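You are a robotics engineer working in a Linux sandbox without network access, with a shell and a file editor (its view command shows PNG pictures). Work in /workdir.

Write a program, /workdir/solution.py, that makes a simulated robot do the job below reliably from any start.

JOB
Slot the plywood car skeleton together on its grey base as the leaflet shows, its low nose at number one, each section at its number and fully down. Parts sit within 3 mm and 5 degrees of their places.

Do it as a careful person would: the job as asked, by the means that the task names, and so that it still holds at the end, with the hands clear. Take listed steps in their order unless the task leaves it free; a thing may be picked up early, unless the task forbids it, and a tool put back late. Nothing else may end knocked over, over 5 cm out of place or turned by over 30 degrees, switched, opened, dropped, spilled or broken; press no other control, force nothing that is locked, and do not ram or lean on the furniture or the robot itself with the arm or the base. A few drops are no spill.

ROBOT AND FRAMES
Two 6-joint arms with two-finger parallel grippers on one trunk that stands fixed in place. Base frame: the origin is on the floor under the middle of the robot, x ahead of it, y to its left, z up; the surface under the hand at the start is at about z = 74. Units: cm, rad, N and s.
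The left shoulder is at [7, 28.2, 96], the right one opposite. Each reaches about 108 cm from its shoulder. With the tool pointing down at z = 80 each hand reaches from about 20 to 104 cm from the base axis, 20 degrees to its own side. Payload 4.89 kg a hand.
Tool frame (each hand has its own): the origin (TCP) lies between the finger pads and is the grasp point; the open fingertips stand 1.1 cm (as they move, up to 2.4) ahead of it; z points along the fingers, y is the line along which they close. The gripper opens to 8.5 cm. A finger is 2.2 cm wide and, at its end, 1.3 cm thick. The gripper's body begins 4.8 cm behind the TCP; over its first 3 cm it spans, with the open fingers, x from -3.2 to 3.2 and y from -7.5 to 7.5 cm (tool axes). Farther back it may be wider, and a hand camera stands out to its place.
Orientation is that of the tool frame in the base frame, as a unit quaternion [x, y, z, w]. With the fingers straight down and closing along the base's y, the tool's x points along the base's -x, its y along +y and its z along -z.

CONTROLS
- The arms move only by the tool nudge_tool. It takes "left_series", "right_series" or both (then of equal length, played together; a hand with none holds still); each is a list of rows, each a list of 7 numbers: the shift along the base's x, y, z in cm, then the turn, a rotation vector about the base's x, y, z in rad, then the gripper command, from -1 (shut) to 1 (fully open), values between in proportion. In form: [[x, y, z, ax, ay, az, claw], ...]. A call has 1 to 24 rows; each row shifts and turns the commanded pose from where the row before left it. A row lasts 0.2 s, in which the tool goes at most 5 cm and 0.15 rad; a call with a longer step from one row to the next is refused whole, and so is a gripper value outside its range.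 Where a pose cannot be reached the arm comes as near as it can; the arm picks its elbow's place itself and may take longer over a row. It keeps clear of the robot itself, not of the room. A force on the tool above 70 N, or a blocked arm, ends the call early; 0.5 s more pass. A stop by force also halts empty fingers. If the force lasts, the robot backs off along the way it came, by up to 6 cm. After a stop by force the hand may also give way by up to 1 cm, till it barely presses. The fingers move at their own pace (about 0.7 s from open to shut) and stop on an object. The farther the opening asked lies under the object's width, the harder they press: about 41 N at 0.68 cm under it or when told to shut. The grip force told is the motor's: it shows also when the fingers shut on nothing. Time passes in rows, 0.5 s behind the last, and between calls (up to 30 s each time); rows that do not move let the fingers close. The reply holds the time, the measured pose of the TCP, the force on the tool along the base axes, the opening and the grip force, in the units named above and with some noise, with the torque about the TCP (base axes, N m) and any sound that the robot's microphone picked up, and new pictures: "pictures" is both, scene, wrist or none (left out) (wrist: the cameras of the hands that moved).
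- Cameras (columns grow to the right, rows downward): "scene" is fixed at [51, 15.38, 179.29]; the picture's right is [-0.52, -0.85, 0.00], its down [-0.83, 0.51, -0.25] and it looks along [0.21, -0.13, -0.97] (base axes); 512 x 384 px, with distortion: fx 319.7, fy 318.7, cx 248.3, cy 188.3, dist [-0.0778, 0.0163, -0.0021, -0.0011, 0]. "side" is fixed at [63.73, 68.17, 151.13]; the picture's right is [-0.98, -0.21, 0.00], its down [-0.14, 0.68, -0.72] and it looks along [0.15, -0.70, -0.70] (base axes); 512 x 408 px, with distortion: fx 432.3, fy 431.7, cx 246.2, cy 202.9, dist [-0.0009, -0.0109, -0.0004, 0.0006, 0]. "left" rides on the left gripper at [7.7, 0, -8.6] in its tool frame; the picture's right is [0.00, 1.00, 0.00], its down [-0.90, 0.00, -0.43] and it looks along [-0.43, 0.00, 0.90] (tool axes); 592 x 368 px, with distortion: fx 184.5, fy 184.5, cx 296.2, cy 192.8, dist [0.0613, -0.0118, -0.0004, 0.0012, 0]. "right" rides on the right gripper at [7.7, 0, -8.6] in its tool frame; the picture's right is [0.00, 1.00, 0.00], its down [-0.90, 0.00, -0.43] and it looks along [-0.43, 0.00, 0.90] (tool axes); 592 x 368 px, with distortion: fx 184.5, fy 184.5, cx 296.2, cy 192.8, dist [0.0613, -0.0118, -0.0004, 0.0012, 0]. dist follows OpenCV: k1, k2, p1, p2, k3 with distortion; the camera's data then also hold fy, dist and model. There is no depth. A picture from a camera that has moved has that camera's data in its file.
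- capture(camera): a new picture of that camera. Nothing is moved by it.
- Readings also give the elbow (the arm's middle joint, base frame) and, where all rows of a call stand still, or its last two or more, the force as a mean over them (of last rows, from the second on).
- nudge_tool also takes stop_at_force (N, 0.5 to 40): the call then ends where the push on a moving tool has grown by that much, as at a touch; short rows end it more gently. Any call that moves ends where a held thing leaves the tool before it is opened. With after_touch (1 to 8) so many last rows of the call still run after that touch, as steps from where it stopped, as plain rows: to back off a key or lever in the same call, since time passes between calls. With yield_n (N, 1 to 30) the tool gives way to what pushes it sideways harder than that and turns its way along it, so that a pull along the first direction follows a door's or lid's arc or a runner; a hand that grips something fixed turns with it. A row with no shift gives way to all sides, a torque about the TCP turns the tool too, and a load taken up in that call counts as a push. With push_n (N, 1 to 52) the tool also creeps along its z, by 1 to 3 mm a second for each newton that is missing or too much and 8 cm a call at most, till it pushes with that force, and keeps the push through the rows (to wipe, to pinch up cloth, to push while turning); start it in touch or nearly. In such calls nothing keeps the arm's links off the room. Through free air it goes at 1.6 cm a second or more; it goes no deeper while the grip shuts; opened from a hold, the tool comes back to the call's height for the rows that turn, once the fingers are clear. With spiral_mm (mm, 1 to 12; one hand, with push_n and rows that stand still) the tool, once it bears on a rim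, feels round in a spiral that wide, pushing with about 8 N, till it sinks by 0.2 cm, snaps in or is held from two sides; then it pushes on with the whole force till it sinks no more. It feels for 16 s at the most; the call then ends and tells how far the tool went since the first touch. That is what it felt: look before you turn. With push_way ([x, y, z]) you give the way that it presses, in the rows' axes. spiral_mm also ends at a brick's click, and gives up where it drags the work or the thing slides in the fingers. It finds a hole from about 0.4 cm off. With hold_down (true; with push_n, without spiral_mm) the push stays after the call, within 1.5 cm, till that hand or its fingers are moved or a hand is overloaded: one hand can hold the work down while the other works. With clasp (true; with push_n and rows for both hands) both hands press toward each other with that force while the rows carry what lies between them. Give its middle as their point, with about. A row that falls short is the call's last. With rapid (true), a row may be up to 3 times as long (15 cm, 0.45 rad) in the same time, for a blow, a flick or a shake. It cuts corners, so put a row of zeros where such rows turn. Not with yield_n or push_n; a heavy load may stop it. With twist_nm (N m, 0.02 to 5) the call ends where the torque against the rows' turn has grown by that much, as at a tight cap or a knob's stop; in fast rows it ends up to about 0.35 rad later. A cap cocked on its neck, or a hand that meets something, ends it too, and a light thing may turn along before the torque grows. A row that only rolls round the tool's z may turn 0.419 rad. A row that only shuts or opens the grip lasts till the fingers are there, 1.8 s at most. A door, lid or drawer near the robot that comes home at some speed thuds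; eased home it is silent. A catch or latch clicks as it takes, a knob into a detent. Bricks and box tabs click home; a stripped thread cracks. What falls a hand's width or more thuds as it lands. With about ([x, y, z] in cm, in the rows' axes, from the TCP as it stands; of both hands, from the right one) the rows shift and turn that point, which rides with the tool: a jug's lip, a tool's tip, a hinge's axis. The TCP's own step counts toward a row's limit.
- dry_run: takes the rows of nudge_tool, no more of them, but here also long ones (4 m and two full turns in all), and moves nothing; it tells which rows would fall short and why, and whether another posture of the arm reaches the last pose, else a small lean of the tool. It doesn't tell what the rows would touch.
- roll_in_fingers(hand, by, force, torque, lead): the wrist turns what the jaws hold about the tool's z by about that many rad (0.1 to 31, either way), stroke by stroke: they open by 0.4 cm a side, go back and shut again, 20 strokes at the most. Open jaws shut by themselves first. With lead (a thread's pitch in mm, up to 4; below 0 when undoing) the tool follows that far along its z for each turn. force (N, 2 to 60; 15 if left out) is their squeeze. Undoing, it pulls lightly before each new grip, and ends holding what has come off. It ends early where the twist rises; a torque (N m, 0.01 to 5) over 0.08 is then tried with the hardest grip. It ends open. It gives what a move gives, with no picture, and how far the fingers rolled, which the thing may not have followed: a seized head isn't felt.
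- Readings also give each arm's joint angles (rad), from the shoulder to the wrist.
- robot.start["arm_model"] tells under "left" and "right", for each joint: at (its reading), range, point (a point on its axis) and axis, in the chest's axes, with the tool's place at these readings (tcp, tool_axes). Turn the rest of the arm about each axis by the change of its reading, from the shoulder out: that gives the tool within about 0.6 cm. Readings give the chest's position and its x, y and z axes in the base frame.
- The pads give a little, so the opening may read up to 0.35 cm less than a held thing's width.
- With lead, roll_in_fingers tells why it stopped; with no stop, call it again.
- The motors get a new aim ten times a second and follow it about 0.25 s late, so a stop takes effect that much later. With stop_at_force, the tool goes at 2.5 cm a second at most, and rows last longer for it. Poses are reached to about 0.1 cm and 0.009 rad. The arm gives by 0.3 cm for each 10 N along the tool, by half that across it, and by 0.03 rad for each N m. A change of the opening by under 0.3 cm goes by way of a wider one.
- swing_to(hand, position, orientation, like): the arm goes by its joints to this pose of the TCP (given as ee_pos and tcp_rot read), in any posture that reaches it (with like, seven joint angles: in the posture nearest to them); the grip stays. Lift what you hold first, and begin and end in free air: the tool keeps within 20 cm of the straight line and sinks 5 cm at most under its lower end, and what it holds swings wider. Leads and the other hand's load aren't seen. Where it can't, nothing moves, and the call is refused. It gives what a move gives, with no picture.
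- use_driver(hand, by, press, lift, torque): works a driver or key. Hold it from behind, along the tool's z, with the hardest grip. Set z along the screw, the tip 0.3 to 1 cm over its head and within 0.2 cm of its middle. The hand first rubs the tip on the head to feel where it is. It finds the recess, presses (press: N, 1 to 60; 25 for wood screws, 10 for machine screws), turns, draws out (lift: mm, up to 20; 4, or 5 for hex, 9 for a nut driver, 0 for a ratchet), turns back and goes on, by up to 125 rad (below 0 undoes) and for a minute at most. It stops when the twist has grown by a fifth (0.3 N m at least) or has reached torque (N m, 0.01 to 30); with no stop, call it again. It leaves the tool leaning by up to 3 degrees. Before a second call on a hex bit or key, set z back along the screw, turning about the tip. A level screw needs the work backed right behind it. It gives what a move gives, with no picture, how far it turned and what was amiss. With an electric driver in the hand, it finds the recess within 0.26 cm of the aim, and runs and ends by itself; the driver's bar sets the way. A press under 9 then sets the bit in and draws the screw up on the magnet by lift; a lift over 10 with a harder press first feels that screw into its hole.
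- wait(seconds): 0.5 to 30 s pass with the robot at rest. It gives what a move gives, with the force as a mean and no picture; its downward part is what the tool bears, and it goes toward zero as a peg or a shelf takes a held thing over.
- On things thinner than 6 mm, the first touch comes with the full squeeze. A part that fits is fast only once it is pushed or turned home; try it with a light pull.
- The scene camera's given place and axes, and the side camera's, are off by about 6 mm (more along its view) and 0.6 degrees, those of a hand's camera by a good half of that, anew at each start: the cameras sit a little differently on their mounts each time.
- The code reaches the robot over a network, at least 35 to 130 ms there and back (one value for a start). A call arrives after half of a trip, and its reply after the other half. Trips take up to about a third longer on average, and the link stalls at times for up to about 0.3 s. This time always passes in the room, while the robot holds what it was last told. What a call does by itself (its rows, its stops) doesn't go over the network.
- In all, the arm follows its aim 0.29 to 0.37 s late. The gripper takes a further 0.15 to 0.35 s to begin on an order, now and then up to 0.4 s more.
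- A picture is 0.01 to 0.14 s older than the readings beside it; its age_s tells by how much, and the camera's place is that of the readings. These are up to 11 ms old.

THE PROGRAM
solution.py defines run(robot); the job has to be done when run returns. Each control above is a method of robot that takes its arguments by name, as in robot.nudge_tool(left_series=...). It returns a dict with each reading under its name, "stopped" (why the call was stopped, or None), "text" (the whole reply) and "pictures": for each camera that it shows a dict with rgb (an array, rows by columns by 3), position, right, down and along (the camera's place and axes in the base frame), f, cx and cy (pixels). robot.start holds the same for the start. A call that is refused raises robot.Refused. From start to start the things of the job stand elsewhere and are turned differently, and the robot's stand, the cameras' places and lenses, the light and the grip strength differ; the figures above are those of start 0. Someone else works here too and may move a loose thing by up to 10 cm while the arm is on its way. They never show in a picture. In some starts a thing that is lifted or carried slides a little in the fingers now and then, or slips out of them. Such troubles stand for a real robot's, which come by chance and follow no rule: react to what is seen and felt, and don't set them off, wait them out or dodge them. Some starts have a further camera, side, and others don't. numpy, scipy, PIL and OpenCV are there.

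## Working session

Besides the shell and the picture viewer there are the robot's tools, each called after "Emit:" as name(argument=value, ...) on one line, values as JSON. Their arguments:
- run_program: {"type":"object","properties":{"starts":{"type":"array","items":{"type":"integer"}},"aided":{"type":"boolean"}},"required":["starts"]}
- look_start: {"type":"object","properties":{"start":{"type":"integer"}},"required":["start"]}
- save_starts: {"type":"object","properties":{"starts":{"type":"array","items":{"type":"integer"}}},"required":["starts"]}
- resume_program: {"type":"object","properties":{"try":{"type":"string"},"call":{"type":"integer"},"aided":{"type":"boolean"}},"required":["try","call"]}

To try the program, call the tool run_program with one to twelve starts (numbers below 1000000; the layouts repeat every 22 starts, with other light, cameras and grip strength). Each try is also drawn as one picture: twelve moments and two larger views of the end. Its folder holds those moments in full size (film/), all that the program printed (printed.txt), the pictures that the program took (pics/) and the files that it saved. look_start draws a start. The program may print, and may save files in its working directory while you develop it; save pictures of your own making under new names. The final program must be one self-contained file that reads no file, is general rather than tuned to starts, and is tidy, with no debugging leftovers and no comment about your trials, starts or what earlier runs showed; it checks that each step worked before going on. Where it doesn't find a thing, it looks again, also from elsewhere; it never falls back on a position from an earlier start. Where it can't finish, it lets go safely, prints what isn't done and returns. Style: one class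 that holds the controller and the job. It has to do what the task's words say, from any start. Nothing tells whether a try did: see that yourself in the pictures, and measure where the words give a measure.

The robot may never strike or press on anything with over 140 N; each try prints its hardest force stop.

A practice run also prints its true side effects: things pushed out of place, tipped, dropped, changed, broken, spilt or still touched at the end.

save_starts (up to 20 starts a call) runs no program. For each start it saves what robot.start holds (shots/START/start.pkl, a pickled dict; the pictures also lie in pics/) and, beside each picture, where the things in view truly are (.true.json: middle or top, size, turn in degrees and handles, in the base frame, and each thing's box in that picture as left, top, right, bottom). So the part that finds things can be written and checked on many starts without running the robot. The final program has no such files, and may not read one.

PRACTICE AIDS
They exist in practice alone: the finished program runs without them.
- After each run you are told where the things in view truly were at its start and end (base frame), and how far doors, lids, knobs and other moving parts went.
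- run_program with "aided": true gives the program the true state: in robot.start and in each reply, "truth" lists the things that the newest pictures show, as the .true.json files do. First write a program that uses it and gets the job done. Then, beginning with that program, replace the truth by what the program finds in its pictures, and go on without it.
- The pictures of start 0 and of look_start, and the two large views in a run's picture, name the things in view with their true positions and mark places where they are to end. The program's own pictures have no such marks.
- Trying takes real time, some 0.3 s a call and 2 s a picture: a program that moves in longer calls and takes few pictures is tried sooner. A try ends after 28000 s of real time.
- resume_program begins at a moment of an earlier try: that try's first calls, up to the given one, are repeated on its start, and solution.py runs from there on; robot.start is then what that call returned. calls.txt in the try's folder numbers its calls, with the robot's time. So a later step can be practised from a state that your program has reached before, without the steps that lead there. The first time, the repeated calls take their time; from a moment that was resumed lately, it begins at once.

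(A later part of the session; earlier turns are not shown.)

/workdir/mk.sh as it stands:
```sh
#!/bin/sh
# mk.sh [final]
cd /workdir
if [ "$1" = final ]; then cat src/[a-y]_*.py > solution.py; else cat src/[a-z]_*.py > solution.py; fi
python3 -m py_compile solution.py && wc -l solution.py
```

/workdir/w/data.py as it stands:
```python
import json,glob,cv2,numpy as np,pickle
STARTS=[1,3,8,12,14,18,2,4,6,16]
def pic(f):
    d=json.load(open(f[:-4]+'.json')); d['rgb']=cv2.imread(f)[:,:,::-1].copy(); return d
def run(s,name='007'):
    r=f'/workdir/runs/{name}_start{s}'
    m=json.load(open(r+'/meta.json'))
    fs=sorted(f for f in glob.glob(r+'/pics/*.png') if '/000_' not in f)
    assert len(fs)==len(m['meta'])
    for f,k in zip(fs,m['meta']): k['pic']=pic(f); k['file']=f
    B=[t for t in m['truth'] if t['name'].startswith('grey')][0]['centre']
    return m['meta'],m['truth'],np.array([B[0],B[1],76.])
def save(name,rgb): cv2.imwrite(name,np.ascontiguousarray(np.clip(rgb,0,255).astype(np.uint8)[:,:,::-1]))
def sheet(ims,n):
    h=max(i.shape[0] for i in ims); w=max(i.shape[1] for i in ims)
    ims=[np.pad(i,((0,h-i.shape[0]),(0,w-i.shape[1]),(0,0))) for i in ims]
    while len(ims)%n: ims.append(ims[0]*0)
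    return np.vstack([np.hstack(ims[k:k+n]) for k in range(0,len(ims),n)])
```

```bash
cd /workdir && cat src/c_kit.py src/d_wheel.py src/e_plate.py
```

```text
# ------------------------------------------------------------------- the kit

BASE_TOP = 76.0
TABLE, BOARD = -2.0, -1.2
BASE_HALF = (9.08, 18.18)
BOARD_CORNERS = np.array([(-10.15, -31.0), (24.35, 38.0)])
STATIONS = 12.6 - 4.2 * np.arange(7)
NUMBER_X, NUMBER_RADIUS = -7.89, 0.96
NUMBER_COLOURS = np.array([(235, 80, 75), (245, 160, 95), (245, 235, 100), (105, 190, 100),
                           (80, 120, 215), (160, 90, 180), (70, 70, 70)], float)
GREY, WOOD = np.array([128.0, 128.0, 130.0]), np.array([215.0, 182.0, 135.0])


def base_outline(eye):
    """The rims of the coloured numbers, and the sides of the plate that stand out against the board."""
    rim = circle(16)
    edges = [edge_points((NUMBER_X, y, 0.03) + NUMBER_RADIUS * rim, np.cross(UP, rim), rim, chroma(GREY - colour))
             for y, colour in zip(STATIONS, NUMBER_COLOURS[:6])]
    for axis, sign in product((0, 1), (1, -1)):
        if sign * eye[axis] < BASE_HALF[axis]:
            out, along = sign * np.eye(3)[axis], np.eye(3)[1 - axis]
            steps = np.arange(-15.0, 15.1) if axis == 0 else np.r_[-6:-3.4:0.5, 0:2.1:0.5, 5.5:6.6:0.5]
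            points = BASE_HALF[axis] * out + steps[:, None] * along - 0.06 * UP
            edges.append(edge_points(points, along, out, chroma(WOOD - GREY)))
    return np.concatenate(edges)


def match_base(view, around, radius, yaws, grain):
    """The best match of the plate's drawing in a view seen from above: its score and frame."""
    def tints(colours):
        logs = np.log(colours + 20)
        return (chroma(logs) + 0.08 * logs).astype(np.float32)

    xs, ys = np.arange(-10, 11.5, grain), np.arange(-20.5, 20.6, grain)
    x, y, _ = lattice(xs, ys).transpose(2, 0, 1)
    drawing = np.where(((np.abs(x) < BASE_HALF[0]) & (np.abs(y) < BASE_HALF[1]))[..., None], GREY, WOOD)
    for station, colour in zip(STATIONS, NUMBER_COLOURS):
        drawing[np.hypot(x - NUMBER_X, y - station) < NUMBER_RADIUS] = colour
    area = lattice(np.arange(xs[0] - radius, xs[-1] + radius, grain), np.arange(ys[0] - radius, ys[-1] + radius, grain))
    matches = []
    for yaw in yaws:
        frame = around @ turn("z", yaw)
        colours, shown = look_up(view, carry(frame, area))
        picture = tints(np.where(shown[..., None], colours, (WOOD + GREY) / 2))
        scores = cv2.matchTemplate(picture, tints(drawing), cv2.TM_CCOEFF_NORMED)
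        i, j = np.unravel_index(scores.argmax(), scores.shape)
        matches.append((scores[i, j], frame @ shift(i * grain - radius, j * grain - radius)))
    return max(matches, key=lambda match: match[0])


def calibrate(views, kit):
    """The base's frame and each camera's true seat on its mount, from views of the base."""
    cameras = sorted({view.camera for view in views})

    def frame(params):
        return kit @ shift(*params[:3]) @ twist(params[3] * UP)

    def mount(params, camera):
        return nudged(params[4 + 6 * cameras.index(camera):])

    spread = [2.0, 2.0, 1.0, 0.1]
    for camera in cameras:
        spread += [0.4, 0.4, 0.7] + [0.007] * 3 if camera in HANDS else [0.8, 0.8, 1.5] + [0.015] * 3
    params, shares = fit_edges(
        views, base_outline, lambda params, view: inv(view.pose @ mount(params, view.camera)) @ frame(params),
        spread, (2.5, 1.8, 1.2, 0.8, 0.5, 0.3, 0.2, 0.2))
    return frame(params), {camera: mount(params, camera) for camera in cameras}, shares


# -------------------------------------------------------------------- wheels

RADIUS, HALF_TREAD, FILLET, HUB, HUB_FACE = 2.7, 0.7, 0.25, 1.81, 0.7
AXLE = np.array([0.0, 1.0, 0.0])


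def support(place):
    """The height of what lies under places of the kit frame."""
    flat = np.asarray(place)[..., :2]
    on_board = ((flat > BOARD_CORNERS[0]) & (flat < BOARD_CORNERS[1])).all(-1)
    return np.where((np.abs(flat) < BASE_HALF).all(-1), 0.0, np.where(on_board, BOARD, TABLE))


def wheel_rims(eye, count):
    """Spokes' directions, and for each eye the face (1 or -1) whose rim is the outline there."""
    spokes = circle(count)[:, [0, 2, 1]]
    near = np.where(eye[..., 1:2] > 0, 1.0, -1.0)
    return spokes, near, np.where(eye @ spokes.T > RADIUS, -near, near)


def wheel_outline(eye):
    """The dark tyre with its rounded rims against the surroundings, and the light hub inside it."""
    spokes, near, face = wheel_rims(eye, 48)
    hub = edge_points(HUB * spokes + HUB_FACE * near * AXLE, np.cross(spokes, AXLE), spokes, -WOOD)
    if abs(eye[1]) < HALF_TREAD:
        facing = spokes @ eye > RADIUS
        spokes, face = np.concatenate([spokes, spokes[facing]]), np.concatenate([face, -face[facing]])
    along, sides = np.cross(spokes, AXLE), face[:, None] * AXLE
    core = (RADIUS - FILLET) * spokes + (HALF_TREAD - FILLET) * sides
    outward = unit(np.cross(along, core - eye))
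    outward *= np.sign(np.sum(outward * (spokes + sides), 1, keepdims=True))
    tyre = edge_points(core + FILLET * outward, along, outward, (1, 1, 1))
    return np.concatenate([tyre, hub]) if abs(eye[1]) - HALF_TREAD > 0.25 * norm(eye) else tyre


def wheel_scores(views, poses, plates):
    """How much the views show a wheel at each pose, from about -1 to 1."""
    axes, centres = poses[:, :3, :3], poses[:, :3, 3]
    total, weights = np.zeros(len(poses)), np.full(len(poses), 0.3)
    for view in views:
        eye = view.pose[:3, 3]
        used = look_up(view, centres)[1] & ~hidden(plates, eye, centres)
        if not used.any():
            continue
        local = np.einsum("nji,nj->ni", axes[used], eye - centres[used])
        spokes, near, face = wheel_rims(local, 10)
        sides = face[..., None] * AXLE
        rings = np.array([(RADIUS - 0.45) * spokes + 0.3 * sides, (RADIUS + 0.5) * spokes + 1.2 * sides,
                          1.0 * spokes + HALF_TREAD * near[..., None] * AXLE])
        (tyre, around, hub), shown = look_up(view, rings @ axes[used].transpose(0, 2, 1) + centres[used, None])
        dark = np.log(tyre[..., 0] + 10)
        outline = np.clip((np.log(around[..., 0] + 10) - dark) / 0.5, -1, 1).mean(1)
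        middle = np.clip((hub[..., 0] - hub[..., 2] - tyre[..., 0] + tyre[..., 2]) / 30, -1, 1).mean(1)
        facing = np.clip(2 * np.abs(unit(local)[:, 1]) - 0.4, 0, 1)
        brown = np.clip((tyre[..., 0] - tyre[..., 2]) / (tyre[..., 0] + 10) / 0.4, 0, 1).mean(1)
        weight = shown.all((0, 2)) * np.clip(view.focal[0] / norm(local, axis=1) / 4, 0, 1.5)
        total[used] += weight * ((outline + facing * middle) / (1 + facing) - 0.5 * brown)
        weights[used] += weight
    return total / weights


def find_wheels(views, kit, plates, middle=(14.0, 7.0), reach=(26.5, 46.0)):
    """Poses of what may be standing or lying wheels, in a part of the kit frame."""
    grid = lattice(*(np.arange(at - far, at + far, 0.5) for at, far in zip(middle, reach)))
    grid[..., 2] = support(grid)
    standing = [shift(z=RADIUS) @ turn("z", yaw) for yaw in range(0, 180, 15)]
    wheels = []
    for stances, tyre in ((standing, [(0, 0, 2 * RADIUS - 0.5)]),
                          ([shift(z=HALF_TREAD) @ turn("x", 90)], 2.25 * circle(6) + 1.2 * UP)):
        points, total, weights = carry(kit, grid[:, :, None] + tyre), 0.0, 0.3
        for view in views:
            colours, shown = look_up(view, points)
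            shown &= ~hidden(plates, view.pose[:3, 3], points)
            darkness = np.clip(np.log(np.percentile(view.image[::4, ::4, 0], 80) / (colours[..., 0] + 1)), 0, 1.5)
            total, weights = total + np.sum(darkness * shown, -1), weights + shown.sum(-1)
        darkness = total / weights
        dark = (darkness > 0.4) & (darkness > cv2.dilate(darkness, np.ones((7, 7))) - 0.15)
        places = grid[dark][np.argsort(-darkness[dark])[:2500]]
        poses = (kit @ np.reshape([shift(*place) for place in places], (-1, 1, 4, 4)) @ stances).reshape(-1, 4, 4)
        scores = wheel_scores(views, poses, plates)
        for _ in range(8):
            if scores.max(initial=0) > 0.25:
                wheels.append(poses[scores.argmax()])
                scores[norm(poses[:, :2, 3] - wheels[-1][:2, 3], axis=1) < 2.6] = 0
    return wheels


def fit_wheel(views, guess, slack=1.0, tilt=0.03):
    """A wheel's pose fitted to the views, and the best share of its outline that fits in one."""
    def pose(params):
        return shift(*params[:3]) @ spun(guess, params[3:] - (params[3:] @ guess[:3, 1]) * guess[:3, 1])

    params, shares = fit_edges(views, wheel_outline, lambda params, view: inv(view.pose) @ pose(params),
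                               (slack, slack, 0.5, tilt, tilt, 0.3), (slack, 0.6, 0.4, 0.3, 0.2))
    return pose(params), shares.max()


# -------------------------------------------------------------------- plates

HALF_PLY, HALF_BAND = 0.2, 2.2
CUT_EDGE, FACE = np.array([245.0, 215.0, 150.0]), np.array([170.0, 135.0, 85.0])
ROOF = np.array([(17, 4.6), (15.9, 5.8), (13.15, 6.75), (12.05, 7.0), (8.95, 7.75), (7.85, 8.2), (4.75, 10.2),
                 (3.65, 10.65), (0.55, 11.6), (-0.55, 11.75), (-3.65, 11.55), (-4.75, 11.4), (-7.85, 10.8),
                 (-8.95, 10.45), (-12.05, 9.2), (-13.15, 8.8), (-16.1, 7.6), (-16.99, 5.0)])
SLOT_FLOOR, SLOT_DEPTH, GAUGE = 4.0, 2.8, 3.0
# For each section: half its width, its height, its belt line, half its roof, and whether it has wheel arches.
SECTIONS = [(6.7, 5.6, 4.0, 5.4, True), (7.1, 6.6, 5.0, 5.7, True), (7.2, 9.3, 5.4, 4.8, False),
            (7.3, 10.6, 5.4, 4.8, False), (7.2, 10.3, 5.4, 4.8, False), (7.1, 9.5, 5.4, 4.8, True),
            (6.8, 7.8, 5.4, 4.8, True)]


def make_plate(name, corners, top, colour=None, station=None):
    """A plate from its corners (counter-clockwise) and its top line (by falling x)."""
    points, along = [], []
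    for start, end in zip(np.array(corners), np.roll(corners, -1, 0)):
        count = int(norm(end - start) / 0.4)
        points += [start + (end - start) * (k + 1) / (count + 1) for k in range(count)]
        along += [unit(end - start)] * count
    points, along = (np.insert(values, 1, 0.0, axis=1) for values in (points, along))
    outward = np.cross(along, -AXLE)
    xs, tops = np.array(top)[::-1].T
    crest = (outward[:, 2] > 0.6) & (points[:, 2] > np.interp(points[:, 0], xs, tops) - 0.1)
    return SimpleNamespace(name=name, colour=colour, station=station, xs=xs, tops=tops, half=HALF_PLY, points=points,
                           along=along, outward=outward, crest=crest, pose=None, placed=False)


def make_profile(name):
    corners = [(-17, 0), (17, 0)]
    for x, height in ROOF:
        slots = STATIONS[np.abs(STATIONS - x) < 0.6]
        cut = [(s + 0.23 * np.sign(x - s), z) for s in slots for z in (height - 0.8, SLOT_FLOOR)]
        corners += [(x, height)] + cut if np.all(x > slots) else cut[::-1] + [(x, height)]
    return make_plate(name, corners, ROOF)


def make_section(number):
    width, height, belt, roof, arched = SECTIONS[number - 1]
    notch = [(GAUGE + side * half, z) for side in (-1, 1)
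             for half, z in [(0.5, 0), (0.23, 0.7), (0.23, SLOT_DEPTH)][::-side]]
    sill = [(5.3, 0), (5.3, 3.8), (width, 3.8)] if arched else [(width - 0.5, 0), (width, 1.2)]
    top = [(width, belt), (width - 0.3, belt + 0.6), (roof, height - 0.45), (0.7 * roof, height)]

    def mirrored(half):
        return half + [(-x, z) for x, z in half[::-1]]

    return make_plate(f"section {number}", mirrored(notch + sill + top), mirrored(top),
                      NUMBER_COLOURS[number - 1], STATIONS[number - 1])


def plate_outline(plate, eye):
    """The outline of a plate against whatever lies behind it."""
    facing = np.sum((eye - plate.points) * plate.outward, 1) > 0
    face = np.where(facing, -HALF_PLY, HALF_PLY) * np.sign(eye[1])
    return edge_points(plate.points + face[:, None] * AXLE, plate.along, plate.outward)


def crest_colours(plate):
    colours = np.tile(CUT_EDGE, (plate.crest.sum(), 1))
    if plate.colour is not None:
        colours[np.abs(plate.points[plate.crest, 0]) < HALF_BAND] = plate.colour
    return colours


def crest_outline(plate, eye):
    """The rims of a standing plate's light top edge, and the ends of its band or of its teeth."""
    points, along = plate.points[plate.crest], plate.along[plate.crest]
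    seen = np.sum(unit(eye - points) * plate.outward[plate.crest], 1) > 0.3
    edges = [edge_points(points + HALF_PLY * side, along, side, FACE - crest_colours(plate))[seen]
             for side in (AXLE, -AXLE)]
    for side in (1, -1):
        ends = np.full(3, side * HALF_BAND) if plate.colour is not None else STATIONS - side * 0.55
        step = CUT_EDGE - plate.colour if plate.colour is not None else FACE - CUT_EDGE
        across = np.c_[ends, np.linspace(-0.08, 0.08, len(ends)), np.interp(ends, plate.xs, plate.tops)]
        edges.append(edge_points(across, AXLE, (side, 0, 0), step))
    return np.concatenate(edges)


def crest_scores(views, plate, poses):
    """How much the views show the plate's top edge, and its colour, at each pose: about 0 to 1."""
    points, expected = plate.points[plate.crest], crest_colours(plate)
    band = (expected != CUT_EDGE).any(1)
    lines = np.array([points, points + 0.5 * AXLE, points - 0.5 * AXLE])
    total, weight = 0.0, 0.5
    for view in views:
        colours, shown = look_up(view, np.einsum("nij,lkj->lnki", poses[:, :3, :3], lines) + poses[:, None, :3, 3])
        ridge = np.clip(np.sum((colours[0] - colours[1:]) * unit(expected - FACE), -1) / 50, -1, 1).mean((0, 2))
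        if band.any():
            change = colours[0][:, band].mean(1) - colours[0][:, ~band].mean(1)
            ridge = 0.5 * ridge + 0.5 * np.clip(1 - norm(change - (plate.colour - CUT_EDGE), axis=1)
                                                / norm(plate.colour - CUT_EDGE), -0.5, 1)
        share = shown.all(0).mean(1) > 0.8
        total, weight = total + share * ridge, weight + share
    return total / weight


def fit_standing(views, plate, guess, reach=0.4):
    """A standing plate's pose fitted to its top edge, and the best share of it that fits in a view."""
    def pose(params):
        return guess @ shift(params[0], params[1]) @ twist(params[2] * UP)

    params, shares = fit_edges(views, lambda eye: crest_outline(plate, eye),
                               lambda params, view: inv(view.pose) @ pose(params),
                               (0.7, 0.3, 0.03), (reach, 0.3, 0.2, 0.15))
    return pose(params), shares.max()


def fit_facing(view, plate, guess, search):
    """A plate's pose within its own plane, from a view of its face, and the share of its outline that fits."""
    if search:
        grain = 0.15
        xs, zs = np.arange(-search - 18, search + 18, grain), np.arange(-search - 1, search + 13, grain)
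        sheet = lattice(xs, zs)[..., [0, 2, 1]]
        cells = np.round((plate.points[:, ::2] + (18, 1)) / grain).astype(int)
        kernels = np.zeros((2, int(36 / grain), int(14 / grain)), np.float32)
        kernels[:, cells[:, 0], cells[:, 1]] = np.abs(plate.outward[:, ::2].T)
        matches = []
        for angle in np.arange(-8, 8.1, 1.0) * search:
            frame = guess @ shift(z=plate.tops.max()) @ turn("y", angle) @ shift(z=-plate.tops.max())
            colours, shown = look_up(view, carry(frame, sheet))
            colours, shown = cv2.GaussianBlur(colours, None, 1), cv2.erode(shown.astype(np.uint8), np.ones((7, 7)))
            rises = [np.minimum(norm(rise, axis=2), 12) * shown for rise in np.gradient(colours, axis=(0, 1))]
            scores = sum(cv2.matchTemplate(rise.astype(np.float32), kernel, cv2.TM_CCORR)
                         for rise, kernel in zip(rises, kernels))
            i, j = np.unravel_index(scores.argmax(), scores.shape)
            matches.append((scores[i, j], frame @ shift(i * grain - search, 0, j * grain - search)))
        guess = max(matches, key=lambda match: match[0])[1]

    def pose(params):
        return guess @ shift(params[0], 0, params[1]) @ twist(params[2] * AXLE)

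    params, shares = fit_edges([view], lambda eye: plate_outline(plate, eye),
                               lambda params, view: inv(view.pose) @ pose(params), (0.5, 0.5, 0.1), (0.4, 0.3, 0.2, 0.2))
    return pose(params), shares[0]


# -------------------------------------------------------------------- solids

CAR_X = 1.0
POCKETS = [(CAR_X + x, y) for x in (6.4, -6.4) for y in (10.5, -10.5)]
WHEEL_HOLDERS = [(x, -26.0) for x in (-5.0, 3.0, 11.0, 19.0)]
PROFILE_HOLDERS = (15.1, 20.6)
SECTION_HOLDERS = [(-7.0 + 4.7 * k, 29.0) for k in range(7)]
LENGTHWISE = turn("z", 90)


def block(pose, half_length, half, height):
    return SimpleNamespace(pose=pose, xs=np.array([-half_length, half_length]), tops=np.full(2, height), half=half)


def fixtures(kit):
    """The forks, stops, pockets and holders on the base and on the board."""
    places = [(CAR_X + side * GAUGE, y, length, 0.8, 2.6) for side in (1, -1)
              for y, length in ((16.0, 2.3), (-2.2, 1.0), (-16.0, 2.3))]
    places += [(x, y, 2.1, 1.15, 0.8) for x, y in POCKETS]
    places += [(x, y, 2.1, 1.15, BOARD + 0.8) for x, y in WHEEL_HOLDERS]
    places += [(x, y, 1.8, 0.8, BOARD + 2.6) for x in PROFILE_HOLDERS for y in (11, -11)]
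    places += [(x, y, 2.3, 0.8, BOARD + 1.6) for x, y in SECTION_HOLDERS]
    places += [(0.0, 0.0, BASE_HALF[1] + 0.7, BASE_HALF[0] + 0.7, 0.0)]
    return [block(kit @ shift(x, y) @ LENGTHWISE, *size) for x, y, *size in places]


def wheel_solid(pose):
    if abs(pose[2, 1]) > 0.5:
        return block(shift(*pose[:3, 3]), RADIUS, RADIUS, HALF_TREAD)
    xs = np.linspace(-RADIUS, RADIUS, 13)
    upright = shift(*pose[:3, 3]) @ twist(np.arctan2(-pose[0, 1], pose[1, 1]) * UP)
    return SimpleNamespace(pose=upright, xs=xs, tops=np.sqrt(np.abs(RADIUS ** 2 - xs ** 2)), half=HALF_TREAD)


def gaps(solid, points):
    """About how far each point is from a solid that stands on the table."""
    x, y, z = np.moveaxis(carry(inv(solid.pose), points), -1, 0)
    return np.maximum(np.maximum(np.abs(x) - solid.xs[-1], np.abs(y) - solid.half),
                      0.85 * (z - np.interp(x, solid.xs, solid.tops)))


def hidden(plates, eye, points):
    """Whether one of the plates stands between the eye and each point."""
    covered = np.zeros(points.shape[:-1], bool)
    for plate in plates:
        start, ends = carry(inv(plate.pose), eye), carry(inv(plate.pose), points)
        part = start[1] / (start[1] - ends[..., 1] + 1e-9)
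        x, _, z = np.moveaxis(start + part[..., None] * (ends - start), -1, 0)
        covered |= (part > 0) & (part < 1) & (np.abs(x) < plate.xs[-1]) & (z < np.interp(x, plate.xs, plate.tops))
    return covered


def past(view, plates, pose):
    """The view without the parts that plates in front of a pose cover."""
    covered = np.zeros(view.free.shape, np.uint8)
    for plate in plates:
        if np.prod(carry(inv(plate.pose), [view.pose[:3, 3], pose[:3, 3]])[:, 1]) < 0:
            rim = np.concatenate([plate.points + side * 0.3 * AXLE for side in (1, -1)]) + 0.2 * np.tile(plate.outward, (2, 1))
            outline = pixels(view, carry(inv(view.pose) @ plate.pose, rim))
            cv2.fillConvexPoly(covered, cv2.convexHull(outline.astype(np.int32)), 1)
    return SimpleNamespace(**{**vars(view), "free": view.free * (1 - covered)})
```

```bash
cd /workdir && cat src/f_plan.py src/z_dev.py w/env.py w/ov.py; ls runs w
```

```text
# ------------------------------------------------------------ choosing grips

PLY_GAPE, WHEEL_GAPE, WHEEL_RELEASE = 1.1, 7.2, 6.3


def clearance(kit, solids, pose, opening):
    """The least gap between the hand at a pose and the table or the solids on it."""
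    points, room = gripper_points(opening)
    points = carry(pose, points)
    low = points[:, 2] < kit[2, 3] + 14
    points, room = points[low], room[low]
    if not low.any():
        return 2.0
    local = carry(inv(kit), points)
    least = np.min(local[:, 2] - support(local) + 0.25 - room)
    for solid in solids:
        if norm(solid.pose[:2, 3] - pose[:2, 3]) < solid.xs[-1] + 25:
            least = min(least, np.min(gaps(solid, points) - room))
    return least


def reach_cost(arm, pose):
    spare = min(posture(arm, pose)[0], posture(arm, shift(z=2) @ pose)[0])
    return np.inf if spare < 0.1 else 1.5 * max(0.0, 3.0 - spare)


def room_cost(gap, wanted):
    return np.inf if gap < 0.08 else 6 * max(0.0, 1 - gap / wanted) ** 2


def turn_cost(arm, start, end):
    return 0.1 * abs(posture(arm, start)[1] - posture(arm, end)[1])


def cheapest(options, further_cost):
    """The option of least cost among (cost, option) pairs, when a further cost is added to each."""
    best = np.inf, None
    for cost, option in sorted(options, key=lambda pair: pair[0]):
        if cost >= best[0]:
            break
        best = min(best, (cost + further_cost(option), option), key=lambda pair: pair[0])
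    return best


def plate_grips(plate):
    """Ways to pinch a standing plate from above: their costs and the tool's poses in its frame."""
    places = (0, -1.5, 1.5, -4.5, 4.5) if plate.colour is not None else np.arange(-14.7, 14.8, 4.2)
    for x, lean, flip, depth in product(places, range(-60, 61, 10), (0, 180), (2.2, 1.6, 1.0)):
        tip = shift(x, 0, np.interp(x, plate.xs, plate.tops) - depth)
        yield (0.25 * abs(x) + abs(lean) / 25 + (2.2 - depth) ** 2,
               tip @ turn("y", lean) @ turn("z", flip) @ DOWN @ shift(z=-fingertips(2 * HALF_PLY)))


def plan_plate(arms, kit, solids, plate, goals):
    """The best hand, grip and goal for bringing a standing plate to its place, or None."""
    options = []
    for (cost, grip), hand in product(plate_grips(plate), HANDS):
        for slant in (0, 1.5, 3):
            toward = np.sign(carry(inv(plate.pose), arms[hand].shoulder)[1])
            pick = spun(plate.pose @ grip, -toward * np.radians(slant) * plate.pose[:3, 0])
            picking = cost + 3 * slant + reach_cost(arms[hand], pick)
            if picking < np.inf:
                options += [(picking + reach_cost(arms[hand], goal @ grip) + turn_cost(arms[hand], pick, goal @ grip),
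                             SimpleNamespace(hand=hand, grip=grip, pick=pick, goal=goal)) for goal in goals]

    def crowding(plan):
        placed = SimpleNamespace(**{**vars(plate), "pose": plan.goal})
        return sum(room_cost(clearance(kit, solids + [own], pose, PLY_GAPE), 0.35)
                   for own, pose in ((plate, plan.pick), (placed, plan.goal @ plan.grip)))

    return cheapest(options, crowding)[1]


def wheel_grips(lying):
    """Ways to take a wheel across its tread: their costs and the tool's poses in its frame."""
    for flip in (90, -90):
        straight = turn("z", flip) @ DOWN
        if lying:
            for pitch, side in product((40, 50, 60, 70), (1, -1)):
                leaning = turn("x", side * pitch) @ straight
                corners = carry(leaning, [(x, 0, fingertips(2 * RADIUS)) for x in (1.1, -1.1)])
                lowest = corners[np.argmax(side * corners[:, 1])]
                yield 1 + pitch / 40, shift(*(0.5 * side * AXLE - lowest)) @ leaning
        else:
            for pitch, back in product(range(-40, 41, 10), (0.4, 1.1)):
                yield abs(pitch) / 25 + back, turn("x", pitch) @ straight @ shift(z=-back)


def wheel_approach(arm, kit, solids, plates, wheel, grip, gape):
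    """The cost of the best way to bring a grip onto a wheel at rest, and the wheel's frame for it."""
    lying = abs(wheel[2, 1]) > 0.5
    rolls = [(0, roll) for roll in range(0, 360, 20)] if lying else [(abs(r) / 12, r) for r in (0, -10, 10, -20, 20)]
    frames = [(cost, wheel @ turn("y", roll)) for cost, roll in rolls]

    def crowding(frame):
        pose = frame @ grip
        blind = hidden(plates, carry(pose, CAMERA_PLACE) + 6 * UP, wheel[:3, 3])
        return blind + room_cost(min(clearance(kit, solids, pose, width) for width in (gape, 2 * RADIUS)), 0.7)

    return cheapest([(cost + reach_cost(arm, frame @ grip), frame) for cost, frame in frames], crowding)


def plan_seating(arm, kit, solids, plates, seat, grip):
    """The cost of the best way to seat a wheel that is held with a grip, and the wheel's frame for it."""
    return min((wheel_approach(arm, kit, solids, plates, seat @ turn("z", flip), grip, WHEEL_RELEASE)
                for flip in (0, 180)), key=lambda pair: pair[0])


def plan_wheel(arms, kit, solids, plates, wheels, seat):
    """The best wheel, hand and grip for filling a seat, or None."""
    seatings = {}

    def complete(plan):
        if plan.kind not in seatings:
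            seatings[plan.kind] = plan_seating(arms[plan.hand], kit, solids, plates, seat, plan.grip)[0]
        if seatings[plan.kind] == np.inf:
            return np.inf
        others = [wheel_solid(wheel) for wheel in wheels if wheel is not plan.wheel]
        picking, plan.frame = wheel_approach(arms[plan.hand], kit, solids + others, plates, plan.wheel, plan.grip, WHEEL_GAPE)
        return picking + seatings[plan.kind]

    options = []
    for wheel, hand in product(wheels, HANDS):
        lying = abs(wheel[2, 1]) > 0.5
        far = norm(wheel[:2, 3] - seat[:2, 3]) / 100 + max(0.0, -SIDE[hand] * wheel[1, 3]) / 50
        options += [(cost + far, SimpleNamespace(wheel=wheel, hand=hand, grip=grip, kind=(hand, lying, index)))
                    for index, (cost, grip) in enumerate(wheel_grips(lying))]
    return cheapest(options, complete)[1]


# ---- dev logging
import time as _time, traceback as _tb, json as _json
np.set_printoptions(precision=2, suppress=True, linewidth=200)
_LOG = []; _B = [None]; _N = [0]
def _log(*a):
    _LOG.append(' '.join(str(x) for x in a))
    with open('log.txt', 'a') as f: f.write(_LOG[-1] + '\n')
def _k(P):
    Q = inv(_B[0].kit) @ P
    return f'{Q[:3,3]} x{Q[:3,0].round(3).tolist()} y{Q[:3,1].round(3).tolist()}'
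class _Spy:
    def __init__(s, robot): s.r = robot; s.start = robot.start; s.Refused = robot.Refused
    def __getattr__(s, name):
        f = getattr(s.r, name)
        def g(**k):
            _N[0] += 1
            r = f(**k)
            if name == 'capture':
                _log(f'#{_N[0]} capture {k["camera"]}')
                if 'truth' in r: s.truth = r['truth']
                return r
            hs = [h for h in HANDS if h + '_series' in k] or [k.get('hand', 'left')]
            h = hs[0]; rows = np.array(k.get(h + '_series', [[0] * 7]))
            ex = [l[:170] for l in r['text'].split('\n') if not l.startswith(('left_', 'right_', 'chest', 'time', 'truth')) and 'joints allow' not in l]
            o = {a: b for a, b in k.items() if 'series' not in a}
            if h + '_ee_pos' in r:
                _log(f'#{_N[0]} t{r["time"]:.0f} {h[0].upper()} n{len(rows)} d{rows[:,:3].sum(0)} r{norm(rows[:,3:6].sum(0)):.3f} g{(rows[-1,6]+1)*4.25:.1f} {o or ""} -> {carry(inv(_B[0].kit), r[h+"_ee_pos"])} F{r.get(h+"_mean force",r[h+"_wrist_force"])} T{r[h+"_ft_torque"]} o{r[h+"_opening"]}', *ex)
            else: _log(f'#{_N[0]} {name}', r['text'][:300])
            return r
        return g
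_OV = [0]
def _overlay(views, outline, frames, tag):
    for v, fr in list(zip(views, frames))[:1]:
        e = outline(inv(fr)[:3, 3]); p = pixels(v, carry(fr, e[:, 0]))
        if not np.isfinite(p).all(): continue
        H, W = v.image.shape[:2]
        lo = np.clip(p.min(0) - 25, 0, (W - 40, H - 40)).astype(int); hi = np.maximum(np.clip(p.max(0) + 25, 0, (W, H)).astype(int), lo + 40)
        z = max(1, min(5, int(900 / (hi - lo).max())))
        im = cv2.resize(v.image[lo[1]:hi[1], lo[0]:hi[0]].astype(np.uint8), None, fx=z, fy=z, interpolation=cv2.INTER_CUBIC)
        for q in (p - lo + 0.5) * z - 0.5: cv2.circle(im, tuple(int(round(c)) for c in q), 1, (255, 0, 255), -1)
        _OV[0] += 1
        cv2.imwrite(f'ov_{_N[0]:03d}_{_OV[0]}_{tag}.jpg', im[:, :, ::-1])
def _wrapfit(name, outl):
    f = globals()[name]
    def g(views, *a, **k):
        t = _time.process_time(); pose, share = f(views, *a, **k)
        vs = views if isinstance(views, list) else [views]
        guess = [x for x in a if isinstance(x, np.ndarray)][0]; d = inv(guess) @ pose
        nm = getattr(a[0], 'name', '')
        _log(f'   {name} {nm} share {share:.2f} moved {d[:3,3]} {np.degrees(rotvec(d))} at {_k(pose)} ({_time.process_time()-t:.1f}s)')
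        if len(vs) == 1: _overlay(vs, lambda eye: outl(a, eye), [inv(v.pose) @ pose for v in vs], name[4:])
        return pose, share
    globals()[name] = g
_wrapfit('fit_facing', lambda a, eye: plate_outline(a[0], eye))
_wrapfit('fit_standing', lambda a, eye: crest_outline(a[0], eye))
_wrapfit('fit_wheel', lambda a, eye: wheel_outline(eye))
def _wrapstep(name):
    f = getattr(SkeletonBuilder, name, None)
    if f is None: return
    def g(self, *a, **k):
        _log('==', name, *[getattr(x, 'name', x) for x in a if not isinstance(x, (list, np.ndarray))])
        try: return f(self, *a, **k)
        except Exception as e:
            _log('!!', name, repr(e)[:200]); raise
    setattr(SkeletonBuilder, name, g)
for _n in [n for n in vars(SkeletonBuilder) if n.startswith(('place_', 'take_', 'find_', 'check_', 'recover', 'put_', 'insert', 'press', 'right_', 'fetch', 'stand_'))]: _wrapstep(_n)
def _after(b):
    try:
        for h in HANDS:
            if b.opening(h) < 0.1: b.loads[h] = NOTHING; b.set_fingers(h, FULL_OPENING); b.park(h)
        if all(b.opening(h) > 8 for h in HANDS):
            for h in HANDS: b.park(h)
            b.look('scene'); b.look_from('right', WHEEL_LOOKOUTS); b.look_from('left', RACK_LOOKOUTS)
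    except Exception: _log(_tb.format_exc())
def _fallen(b, part):
    _log('FALLEN', part.name)
    for h in HANDS: b.park(h)
    b.look('scene')
    for h in HANDS:
        s = SIDE[h]
        b.look_from(h, [((-20, 8 * s, 24), 0, 30), ((-6, 12 * s, 30), 0, 10), ((6, 36 * s, 28), -90 * s, 20)] + ([((-12, 30, 28), 0, 15)] if s > 0 else []))
    _log('TRUTH', _json.dumps(getattr(b.robot, 'truth', None)))
def run(robot):
    _LOG.clear(); _N[0] = 0
    b = _B[0] = SkeletonBuilder(_Spy(robot))
    try: b.build()
    except Exception:
        _log(_tb.format_exc()); print(_tb.format_exc()[-200:]); _after(b)
    finally:
        _log('kit', b.kit[:3, 3], rotvec(b.kit)[2])
        import pickle; pickle.dump(dict(kit=b.kit, mounts=b.mounts, arms=b.arms, plates=b.profiles + b.sections, seated=b.seated, loose=b.loose), open('state.pkl', 'wb'))
        open('log.txt', 'w').write('\n'.join(_LOG) + '\n')
        print('calls', _N[0], 'time', b.readings['time'], *[l[:110] for l in _LOG if l.startswith(('!! place', 'FALLEN'))][:12], sep=' | ')
import sys,glob,time; sys.path.insert(0,'/workdir/w')
from data import *
for _f in sorted(glob.glob('/workdir/src/[a-y]_*.py')): exec(compile(open(_f).read(),_f,'exec'))
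np.set_printoptions(precision=3,suppress=True,linewidth=170)
def mv(k):
    c=k['cam']; return make_view(c,k['pic'],k['hands'][c][1] if c in HANDS else None)
from data import run
import sys,glob,cv2,numpy as np
# ov.py rundir ncols patterns...
r=sys.argv[1]; n=int(sys.argv[2]); fs=[]
for p in sys.argv[3:]: fs+=sorted(glob.glob(f'/workdir/runs/{r}/{p}'))
W=1800//n; ims=[]
for f in fs:
    i=cv2.imread(f); z=min(W/i.shape[1],W*0.8/i.shape[0]); i=cv2.resize(i,None,fx=z,fy=z,interpolation=cv2.INTER_CUBIC)[:,:W]
    cv2.putText(i,f.split('/')[-1][:-4],(3,16),0,.55,(0,255,255),2); ims.append(i)
rows=[]
for k in range(0,len(ims),n):
    g=ims[k:k+n]; h=max(i.shape[0] for i in g)
    row=np.hstack([np.pad(i,((0,h-i.shape[0]),(0,W-i.shape[1]),(0,0))) for i in g]); rows.append(np.pad(row,((0,0),(0,W*n-row.shape[1]),(0,0))))
cv2.imwrite('/workdir/w/a.png',np.vstack(rows))
runs:
002_start1
003_start0
004_start0
005_start0
006_start0
007_start1
007_start12
007_start14
007_start16
007_start18
007_start2
007_start3
007_start4
007_start6
007_start8
008_start0
009_start0
009_start3
010_start0
010_start3
011_start0
011_start2
011_start4

w:
a.png
a.txt
b.png
b.txt
ba1.py
c.png
cal.pkl
data.py
env.py
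he0.pkl
kin.py
lib.py
m.png
m0.png
m1.png
motion.py
ov.py
t_cal.py
t_fix.py
t_model.py
t_plan.py
t_rack.py
t_sec.py
t_sec2.py
t_w2.py
t_w3.py
t_wheel.py
t_wheel2.py
up.py
```

```bash
cd /workdir && ./mk.sh
```

```text
1280 solution.py
```

Emit:
run_program(starts=[0,1,3], aided=true)

```text
start 0: the program ran to its end; ended at 122 s after 63 calls; force stops 0; side effects: none; picture: runs/012_start0/film.png
truly, at the start (base frame, cm): wooden wheel disc middle [65.5, -23.4, 77.5], turned -131.0 degrees; wooden wheel disc middle [75.5, -35.8, 74.7], turned 178.0 degrees; wooden wheel disc middle [93.9, -26.0, 77.5], turned 57.0 degrees; wooden wheel disc middle [91.1, -35.2, 76.7], turned 86.0 degrees; plywood side profile middle [87.1, 0.5, 80.7], turned -90.0 degrees; plywood side profile middle [92.6, 0.5, 80.7], turned -90.0 degrees; plywood section middle [69.7, 29.5, 77.6], turned -90.0 degrees; plywood section middle [79.1, 29.5, 78.1], turned -90.0 degrees; plywood section middle [93.2, 29.5, 79.4], turned -90.0 degrees; plywood section middle [83.8, 29.5, 80.1], turned -90.0 degrees; plywood section middle [88.5, 29.5, 79.9], turned -90.0 degrees; plywood section middle [74.4, 29.5, 79.5], turned -90.0 degrees; plywood section middle [65.0, 29.5, 78.7], turned -90.0 degrees; grey skeleton base middle [72.0, 0.5, 76.7], turned -90.0 degrees; skeleton project board middle [79.1, 4.0, 75.7], turned -90.0 degrees
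truly, at the end (base frame, cm): wooden wheel disc middle [65.5, -23.4, 77.5], turned -131.0 degrees; wooden wheel disc middle [75.5, -35.8, 74.7], turned 178.0 degrees; wooden wheel disc middle [93.9, -26.0, 77.5], turned 57.0 degrees; wooden wheel disc middle [91.1, -35.2, 76.7], turned 86.0 degrees; plywood side profile middle [87.1, 0.7, 80.7], turned -90.0 degrees; plywood side profile middle [92.6, 0.5, 80.7], turned -90.0 degrees; plywood section middle [69.7, 29.5, 77.6], turned -90.0 degrees; plywood section middle [79.1, 29.5, 78.1], turned -90.0 degrees; plywood section middle [93.2, 29.5, 79.4], turned -90.0 degrees; plywood section middle [83.8, 29.5, 80.1], turned -90.0 degrees; plywood section middle [88.5, 29.5, 79.9], turned -90.0 degrees; plywood section middle [74.4, 29.5, 79.5], turned -90.0 degrees; plywood section middle [65.0, 29.5, 78.7], turned -90.0 degrees; grey skeleton base middle [72.0, 0.5, 76.7], turned -90.0 degrees; skeleton project board middle [79.1, 4.0, 75.7], turned -90.0 degrees
calls | 63 | time | 121.7 | !! place_plate RuntimeError('stopped in row 3 (left hand): the held thing left the tool; the commanded pose is | FALLEN the far side profile

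start 1: the program ran to its end; ended at 657 s after 353 calls; force stops 0; side effects: none; picture: runs/012_start1/film.png
truly, at the start (base frame, cm): wooden wheel disc middle [94.7, -41.2, 76.7], turned 28.0 degrees; wooden wheel disc middle [79.6, -40.7, 76.7], turned -114.0 degrees; wooden wheel disc middle [100.1, -33.3, 77.5], turned 74.0 degrees; wooden wheel disc middle [80.2, -27.0, 77.5], turned 161.0 degrees; plywood side profile middle [92.1, -4.5, 80.7], turned -90.0 degrees; plywood side profile middle [97.6, -4.5, 80.7], turned -90.0 degrees; plywood section middle [74.7, 24.5, 77.6], turned -90.0 degrees; plywood section middle [84.1, 24.5, 78.1], turned -90.0 degrees; plywood section middle [98.2, 24.5, 79.4], turned -90.0 degrees; plywood section middle [88.8, 24.5, 80.1], turned -90.0 degrees; plywood section middle [93.5, 24.5, 79.9], turned -90.0 degrees; plywood section middle [79.4, 24.5, 79.5], turned -90.0 degrees; plywood section middle [70.0, 24.5, 78.7], turned -90.0 degrees; grey skeleton base middle [77.0, -4.5, 76.7], turned -90.0 degrees; skeleton project board middle [84.1, -1.0, 75.7], turned -90.0 degrees
truly, at the end (base frame, cm): wooden wheel disc middle [71.6, 5.9, 78.7], turned 90.0 degrees; wooden wheel disc middle [84.4, -15.0, 78.7], turned -89.0 degrees; wooden wheel disc middle [71.6, -15.0, 78.7], turned 90.0 degrees; wooden wheel disc middle [84.4, 5.9, 78.7], turned 90.0 degrees; plywood side profile middle [81.0, -4.5, 81.9], turned -90.0 degrees; plywood side profile middle [75.0, -4.5, 81.9], turned -90.0 degrees; plywood section middle [78.0, 8.1, 80.0], turned -180.0 degrees; plywood section middle [78.0, 3.9, 80.5], turned -180.0 degrees; plywood section middle [78.0, -0.3, 81.8], turned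 0.0 degrees; plywood section middle [77.9, -4.5, 82.5], turned -180.0 degrees; plywood section middle [78.0, -8.7, 82.3], turned 0.0 degrees; plywood section middle [78.0, -12.9, 81.9], turned 180.0 degrees; plywood section middle [77.9, -17.1, 81.1], turned 180.0 degrees
calls | 353 | time | 656.9 | !! place_plate RuntimeError('it did not go down')

start 3: the program ran to its end; ended at 709 s after 354 calls; force stops 0; side effects: none; picture: runs/012_start3/film.png
truly, at the start (base frame, cm): wooden wheel disc middle [64.4, -44.8, 76.7], turned 24.0 degrees; wooden wheel disc middle [94.3, -33.0, 77.5], turned -99.0 degrees; wooden wheel disc middle [100.5, -11.3, 76.7], turned -120.0 degrees; wooden wheel disc middle [78.0, -32.2, 77.5], turned -151.0 degrees; plywood side profile middle [87.1, -9.5, 80.7], turned -90.0 degrees; plywood side profile middle [92.6, -9.5, 80.7], turned -90.0 degrees; plywood section middle [69.7, 19.5, 77.6], turned -90.0 degrees; plywood section middle [79.1, 19.5, 78.1], turned -90.0 degrees; plywood section middle [93.2, 19.5, 79.4], turned -90.0 degrees; plywood section middle [83.8, 19.5, 80.1], turned -90.0 degrees; plywood section middle [88.5, 19.5, 79.9], turned -90.0 degrees; plywood section middle [74.4, 19.5, 79.5], turned -90.0 degrees; plywood section middle [65.0, 19.5, 78.7], turned -90.0 degrees; grey skeleton base middle [72.0, -9.5, 76.7], turned -90.0 degrees; skeleton project board middle [79.1, -6.0, 75.7], turned -90.0 degrees
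truly, at the end (base frame, cm): wooden wheel disc middle [79.3, 1.0, 78.7], turned 90.0 degrees; wooden wheel disc middle [66.5, 0.9, 78.7], turned 90.0 degrees; wooden wheel disc middle [66.5, -19.9, 78.7], turned -90.0 degrees; wooden wheel disc middle [79.4, -20.0, 78.7], turned -90.0 degrees; plywood side profile middle [75.9, -9.6, 81.9], turned -90.0 degrees; plywood side profile middle [69.9, -9.6, 81.9], turned -90.0 degrees; plywood section middle [72.9, 3.1, 80.0], turned -180.0 degrees; plywood section middle [72.9, -1.2, 80.5], turned -180.0 degrees; plywood section middle [72.9, -5.4, 81.8], turned -180.0 degrees; plywood section middle [72.9, -9.6, 82.5], turned -180.0 degrees; plywood section middle [72.9, -13.8, 82.3], turned -180.0 degrees; plywood section middle [72.9, -18.0, 81.9], turned -180.0 degrees; plywood section middle [73.0, -22.2, 81.1], turned -180.0 degrees
calls | 354 | time | 708.7 | !! place_plate RuntimeError('it could not be seen in the hand')
```

```bash
cd /workdir; sed -n '/== place_plate/,$p' runs/012_start0/log.txt | cut -c1-330 | head -30; echo; grep -n -B14 -A22 '!! place_plate' runs/012_start1/log.txt | cut -c1-260
```

```text
== place_plate the far side profile
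== take_plate the far side profile
#37 t79 L n14 d[ 35.09 -42.99  -9.78] r1.585 g1.1  -> [15.14  2.61 16.49] F[-0.7, 0.3, -0.5] T[0.0, 0.02, -0.03] o1.1
#38 capture left
   fit_standing the far side profile share 0.96 moved [-0.05  0.01  0.  ] [ 0.    0.   -0.09] at [15.08 -0.03 -1.2 ] x[-0.001, 1.0, 0.0] y[-1.0, -0.001, 0.0] (0.0s)
#39 t81 L n8 d[-0.05 -0.11 -3.59] r0.000 g1.1 {'stop_at_force': 5} -> [15.02  2.53 12.67] F[0.1, -0.1, -0.2] T[0.0, -0.03, 0.0] o1.1
#40 t83 L n6 d[ 0.06 -0.02 -2.57] r0.000 g1.1 {'stop_at_force': 5} -> [15.02  2.39 10.02] F[0.9, 0.1, -0.9] T[0.01, 0.02, 0.03] o1.1
#41 t85 L n1 d[0. 0. 0.] r0.000 g0.0  -> [15.04  2.38 10.02] F[0.53, -0.04, -0.13] T[0.0, -0.08, -0.08] o0.4
#42 t86 L n3 d[0.  0.  2.8] r0.000 g0.0  -> [14.99  2.37 12.88] F[-0.2, -0.3, -0.5] T[0.02, -0.01, 0.0] o0.52
#43 t87 L n10 d[-10.99  -0.02  12.15] r0.009 g0.0  -> [15.1   2.49 15.79] F[0.7, 0.5, -0.3] T[-0.05, 0.01, 0.01] o0.0 stopped in row 3 (left hand): the held thing left the tool; the commanded pose is now the measured one
!! place_plate RuntimeError('stopped in row 3 (left hand): the held thing left the tool; the commanded pose is now the measured one')
#44 t88 L n3 d[0.   0.   0.57] r0.000 g0.0  -> [15.05  2.46 16.37] F[-0.13, -0.02, 0.12] T[-0.02, -0.01, -0.01] o0.0
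#45 t90 R n3 d[0. 0. 0.] r0.000 g8.5  -> [  7.9  -36.33  22.46] F[-0.05, -0.02, -0.03] T[0.01, -0.01, 0.01] o8.53
FALLEN the far side profile
#46 t93 L n14 d[-35.07  43.06   9.62] r1.586 g8.5  -> [-19.9   45.57  25.85] F[0.7, -0.8, -0.4] T[0.0, 0.03, -0.02] o8.51
#47 t97 R n16 d[-27.91 -10.15   3.55] r1.600 g8.5  -> [-19.91 -46.46  26.  ] F[0.0, 0.0, -0.5] T[-0.01, 0.01, 0.0] o8.53
#48 capture scene
#49 t100 L n11 d[ 10.89 -37.57  -5.45] r0.526 g8.5  -> [-9.21  7.92 20.48] F[0.5, -0.3, 0.1] T[-0.02, -0.01, 0.0] o8.51
#50 capture left
#51 t102 L n5 d[12.29  4.07  2.39] r0.350 g8.5  -> [ 3.21 12.14 23.07] F[-0.3, 0.4, -0.6] T[0.02, 0.01, 0.0] o8.51
#52 capture left
#53 t106 L n16 d[ 2.8  13.68 -0.51] r1.577 g8.5  -> [ 5.91 25.78 22.34] F[-0.3, -0.4, -0.5] T[0.0, 0.01, 0.02] o8.51
#54 capture left
#55 t110 L n17 d[-8.24  4.22 -0.65] r1.567 g8.5  -> [-2.28 29.88 21.84] F[-0.1, -0.9, -0.4] T[0.01, 0.02, -0.02] o8.51
#56 capture left
#57 t113 L n8 d[-17.75  15.63   4.15] r0.263 g8.5  -> [-20.07  45.46  25.97] F[0.2, 0.0, -0.2] T[0.01, -0.01, 0.0] o8.51
#58 t116 R n11 d[10.86 38.4  -5.58] r0.526 g8.5  -> [-9.11 -8.02 20.26] F[0.9, -0.4, 0.7] T[0.03, -0.02, 0.02] o8.53
#59 capture right
#60 t118 R n5 d[12.19 -3.99  2.61] r0.350 g8.5  -> [  2.93 -12.2   22.92] F[-0.1, -0.3, -0.5] T[0.02, 0.05, 0.0] o8.53
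#61 capture right

128-      feel [-1.1  -2.02  0.4 ] [ 24.84  -1.   -13.26] [0.08 0.05 1.88]
129-#79 t147 R n3 d[-0.03 -0.06 -0.28] r0.000 g0.0  -> [-2.06 -8.4  11.66] F[-0.99, -2.52, 1.7] T[0.32, 0.11, -0.06] o0.39
130-      feel [-0.99 -2.52  1.7 ] [ 42.53   1.17 -14.44] [0.09 0.07 1.75]
131-#80 t149 R n3 d[-0.02 -0.18 -0.15] r0.000 g0.0  -> [-2.07 -8.45 11.52] F[-0.6, -1.73, 1.89] T[0.35, 0.08, -0.05] o0.39
132-      feel [-0.6  -1.73  1.89] [ 36.09   2.03 -10.12] [0.04 0.08 1.61]
133-#81 t150 R n5 d[ 0.08 -0.04 -1.61] r0.000 g0.0 {'stop_at_force': 5} -> [-2.06 -8.47 10.91] F[0.5, -1.0, -0.4] T[0.0, -0.01, 0.02] o0.39 stopped in row 4 (right hand): the force on the tool changed by as much as was asked; the commanded pose now lies on the
134-#82 t151 R n3 d[ 0.   0.  -0.3] r0.000 g0.0  -> [-2.07 -8.53 10.67] F[-0.51, -2.21, 1.86] T[0.35, 0.01, -0.03] o0.39
135-      feel [-0.51 -2.21  1.86] [41.15 -4.05 -7.31] [-0.05  0.06  0.75]
136-#83 t153 R n3 d[-0.   -0.17 -0.3 ] r0.000 g0.0  -> [-2.15 -8.6  10.63] F[0.2, 0.66, 6.32] T[0.22, -0.06, -0.06] o0.39
137-      feel [0.2  0.66 6.32] [-38.07  -3.63  -4.35] [-0.14  0.09  0.7 ]
138-#84 t154 R n3 d[ 0.    0.11 -0.3 ] r0.000 g0.0  -> [-2.12 -8.62 10.62] F[-0.87, 0.13, 11.97] T[0.18, 0.04, -0.02] o0.39
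139-      feel [-0.87  0.13 11.97] [-84.41  -4.2   -9.35] [-0.18  0.08  0.67]
140-#85 capture left
141-   fit_facing the near side profile share 0.65 moved [ 0.43 -0.    0.44] [-0.   -2.94  0.  ] at [-2.09  0.25  1.12] x[-0.004, 0.998, 0.059] y[-1.0, -0.004, -0.007] (0.4s)
142:!! place_plate RuntimeError('it did not go down')
143-#86 t156 L n3 d[0. 0. 0.] r0.000 g8.5  -> [-16.77  -0.55  20.83] F[0.01, 0.14, -0.08] T[-0.05, 0.0, -0.03] o8.53
144-#87 t158 R n7 d[ 0.    0.   13.69] r0.000 g0.0  -> [-2.27 -8.72 23.85] F[0.02, -0.09, -0.28] T[-0.03, -0.01, -0.01] o0.39
145-== place_plate the near side profile
146-#88 t159 R n3 d[ 0.27  0.43 -0.03] r0.051 g0.0  -> [-1.86 -8.14 23.77] F[-0.7, 0.1, -1.3] T[-0.04, 0.0, -0.01] o0.39
147-#89 t160 L n3 d[-0.71  0.55 -0.43] r0.005 g8.5  -> [-17.53  -0.01  20.43] F[0.1, -0.6, -0.5] T[-0.01, 0.01, 0.01] o8.53
148-#90 capture left
149-   fit_facing the near side profile share 0.86 moved [ 0.03  0.   -0.01] [ 0.   -0.16 -0.  ] at [-1.86  0.17 13.75] x[0.002, 1.0, 0.003] y[-1.0, 0.002, 0.003] (0.4s)
150-#91 t165 R n16 d[-0.14 -0.17 -7.85] r0.000 g0.0 {'stop_at_force': 5} -> [-1.99 -8.28 16.02] F[-0.2, 0.6, -0.1] T[-0.03, -0.03, -0.01] o0.39
151-#92 t167 R n6 d[ 0.   -0.05 -2.89] r0.000 g0.0 {'stop_at_force': 5} -> [-2.04 -8.39 13.03] F[-0.8, 0.0, -0.3] T[-0.05, -0.01, -0.04] o0.39
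152-#93 capture left
153-   fit_facing the near side profile share 0.72 moved [0.03 0.   0.01] [ 0.   -0.01 -0.  ] at [-2.05 -0.02  3.01] x[0.002, 1.0, 0.003] y[-1.0, 0.002, 0.003] (0.4s)
154-#94 t168 R n3 d[ 0.   0.  -0.3] r0.000 g0.0  -> [-2.01 -8.37 12.77] F[0.36, -0.35, -0.56] T[-0.05, 0.0, -0.02] o0.39
155-      feel [ 0.36 -0.35 -0.56] [3.19 3.61 1.01] [-0.    0.02  2.75]
156-#95 t170 R n3 d[ 0.   0.  -0.3] r0.000 g0.0  -> [-1.94 -8.37 12.47] F[-0.58, -0.19, 0.39] T[0.03, 0.04, 0.07] o0.39
157-      feel [-0.58 -0.19  0.39] [ 1.63 -1.81  2.13] [ 0.01 -0.03  2.47]
158-#96 t171 R n3 d[-0.01  0.   -0.3 ] r0.000 g0.0  -> [-1.95 -8.25 12.13] F[-0.98, 0.03, -0.24] T[-0.05, 0.05, 0.08] o0.39
159-      feel [-0.98  0.03 -0.24] [-3.29 -4.81 -0.21] [ 0.12 -0.01  2.12]
160-#97 t172 R n3 d[-0.02  0.   -0.3 ] r0.000 g0.0  -> [-1.96 -8.36 11.8 ] F[-0.85, 0.38, -0.63] T[-0.04, 0.11, 0.06] o0.39
161-      feel [-0.85  0.38 -0.63] [-2.52  2.54 -1.1 ] [0.02 0.03 1.8 ]
162-#98 t174 R n3 d[-0.02  0.   -0.2 ] r0.000 g0.0  -> [-2.07 -8.35 11.58] F[-0.08, -0.17, -0.83] T[-0.05, -0.02, -0.02] o0.39
163-      feel [-0.08 -0.17 -0.83] [ 3.65 -2.79 -2.67] [0.02 0.08 1.56]
164-#99 t175 R n4 d[ 0.08 -0.02 -1.56] r0.000 g0.0 {'stop_at_force': 5} -> [-2.06 -8.34 10.14] F[0.2, 0.5, -1.2] T[0.01, 0.04, 0.04] o0.39
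```

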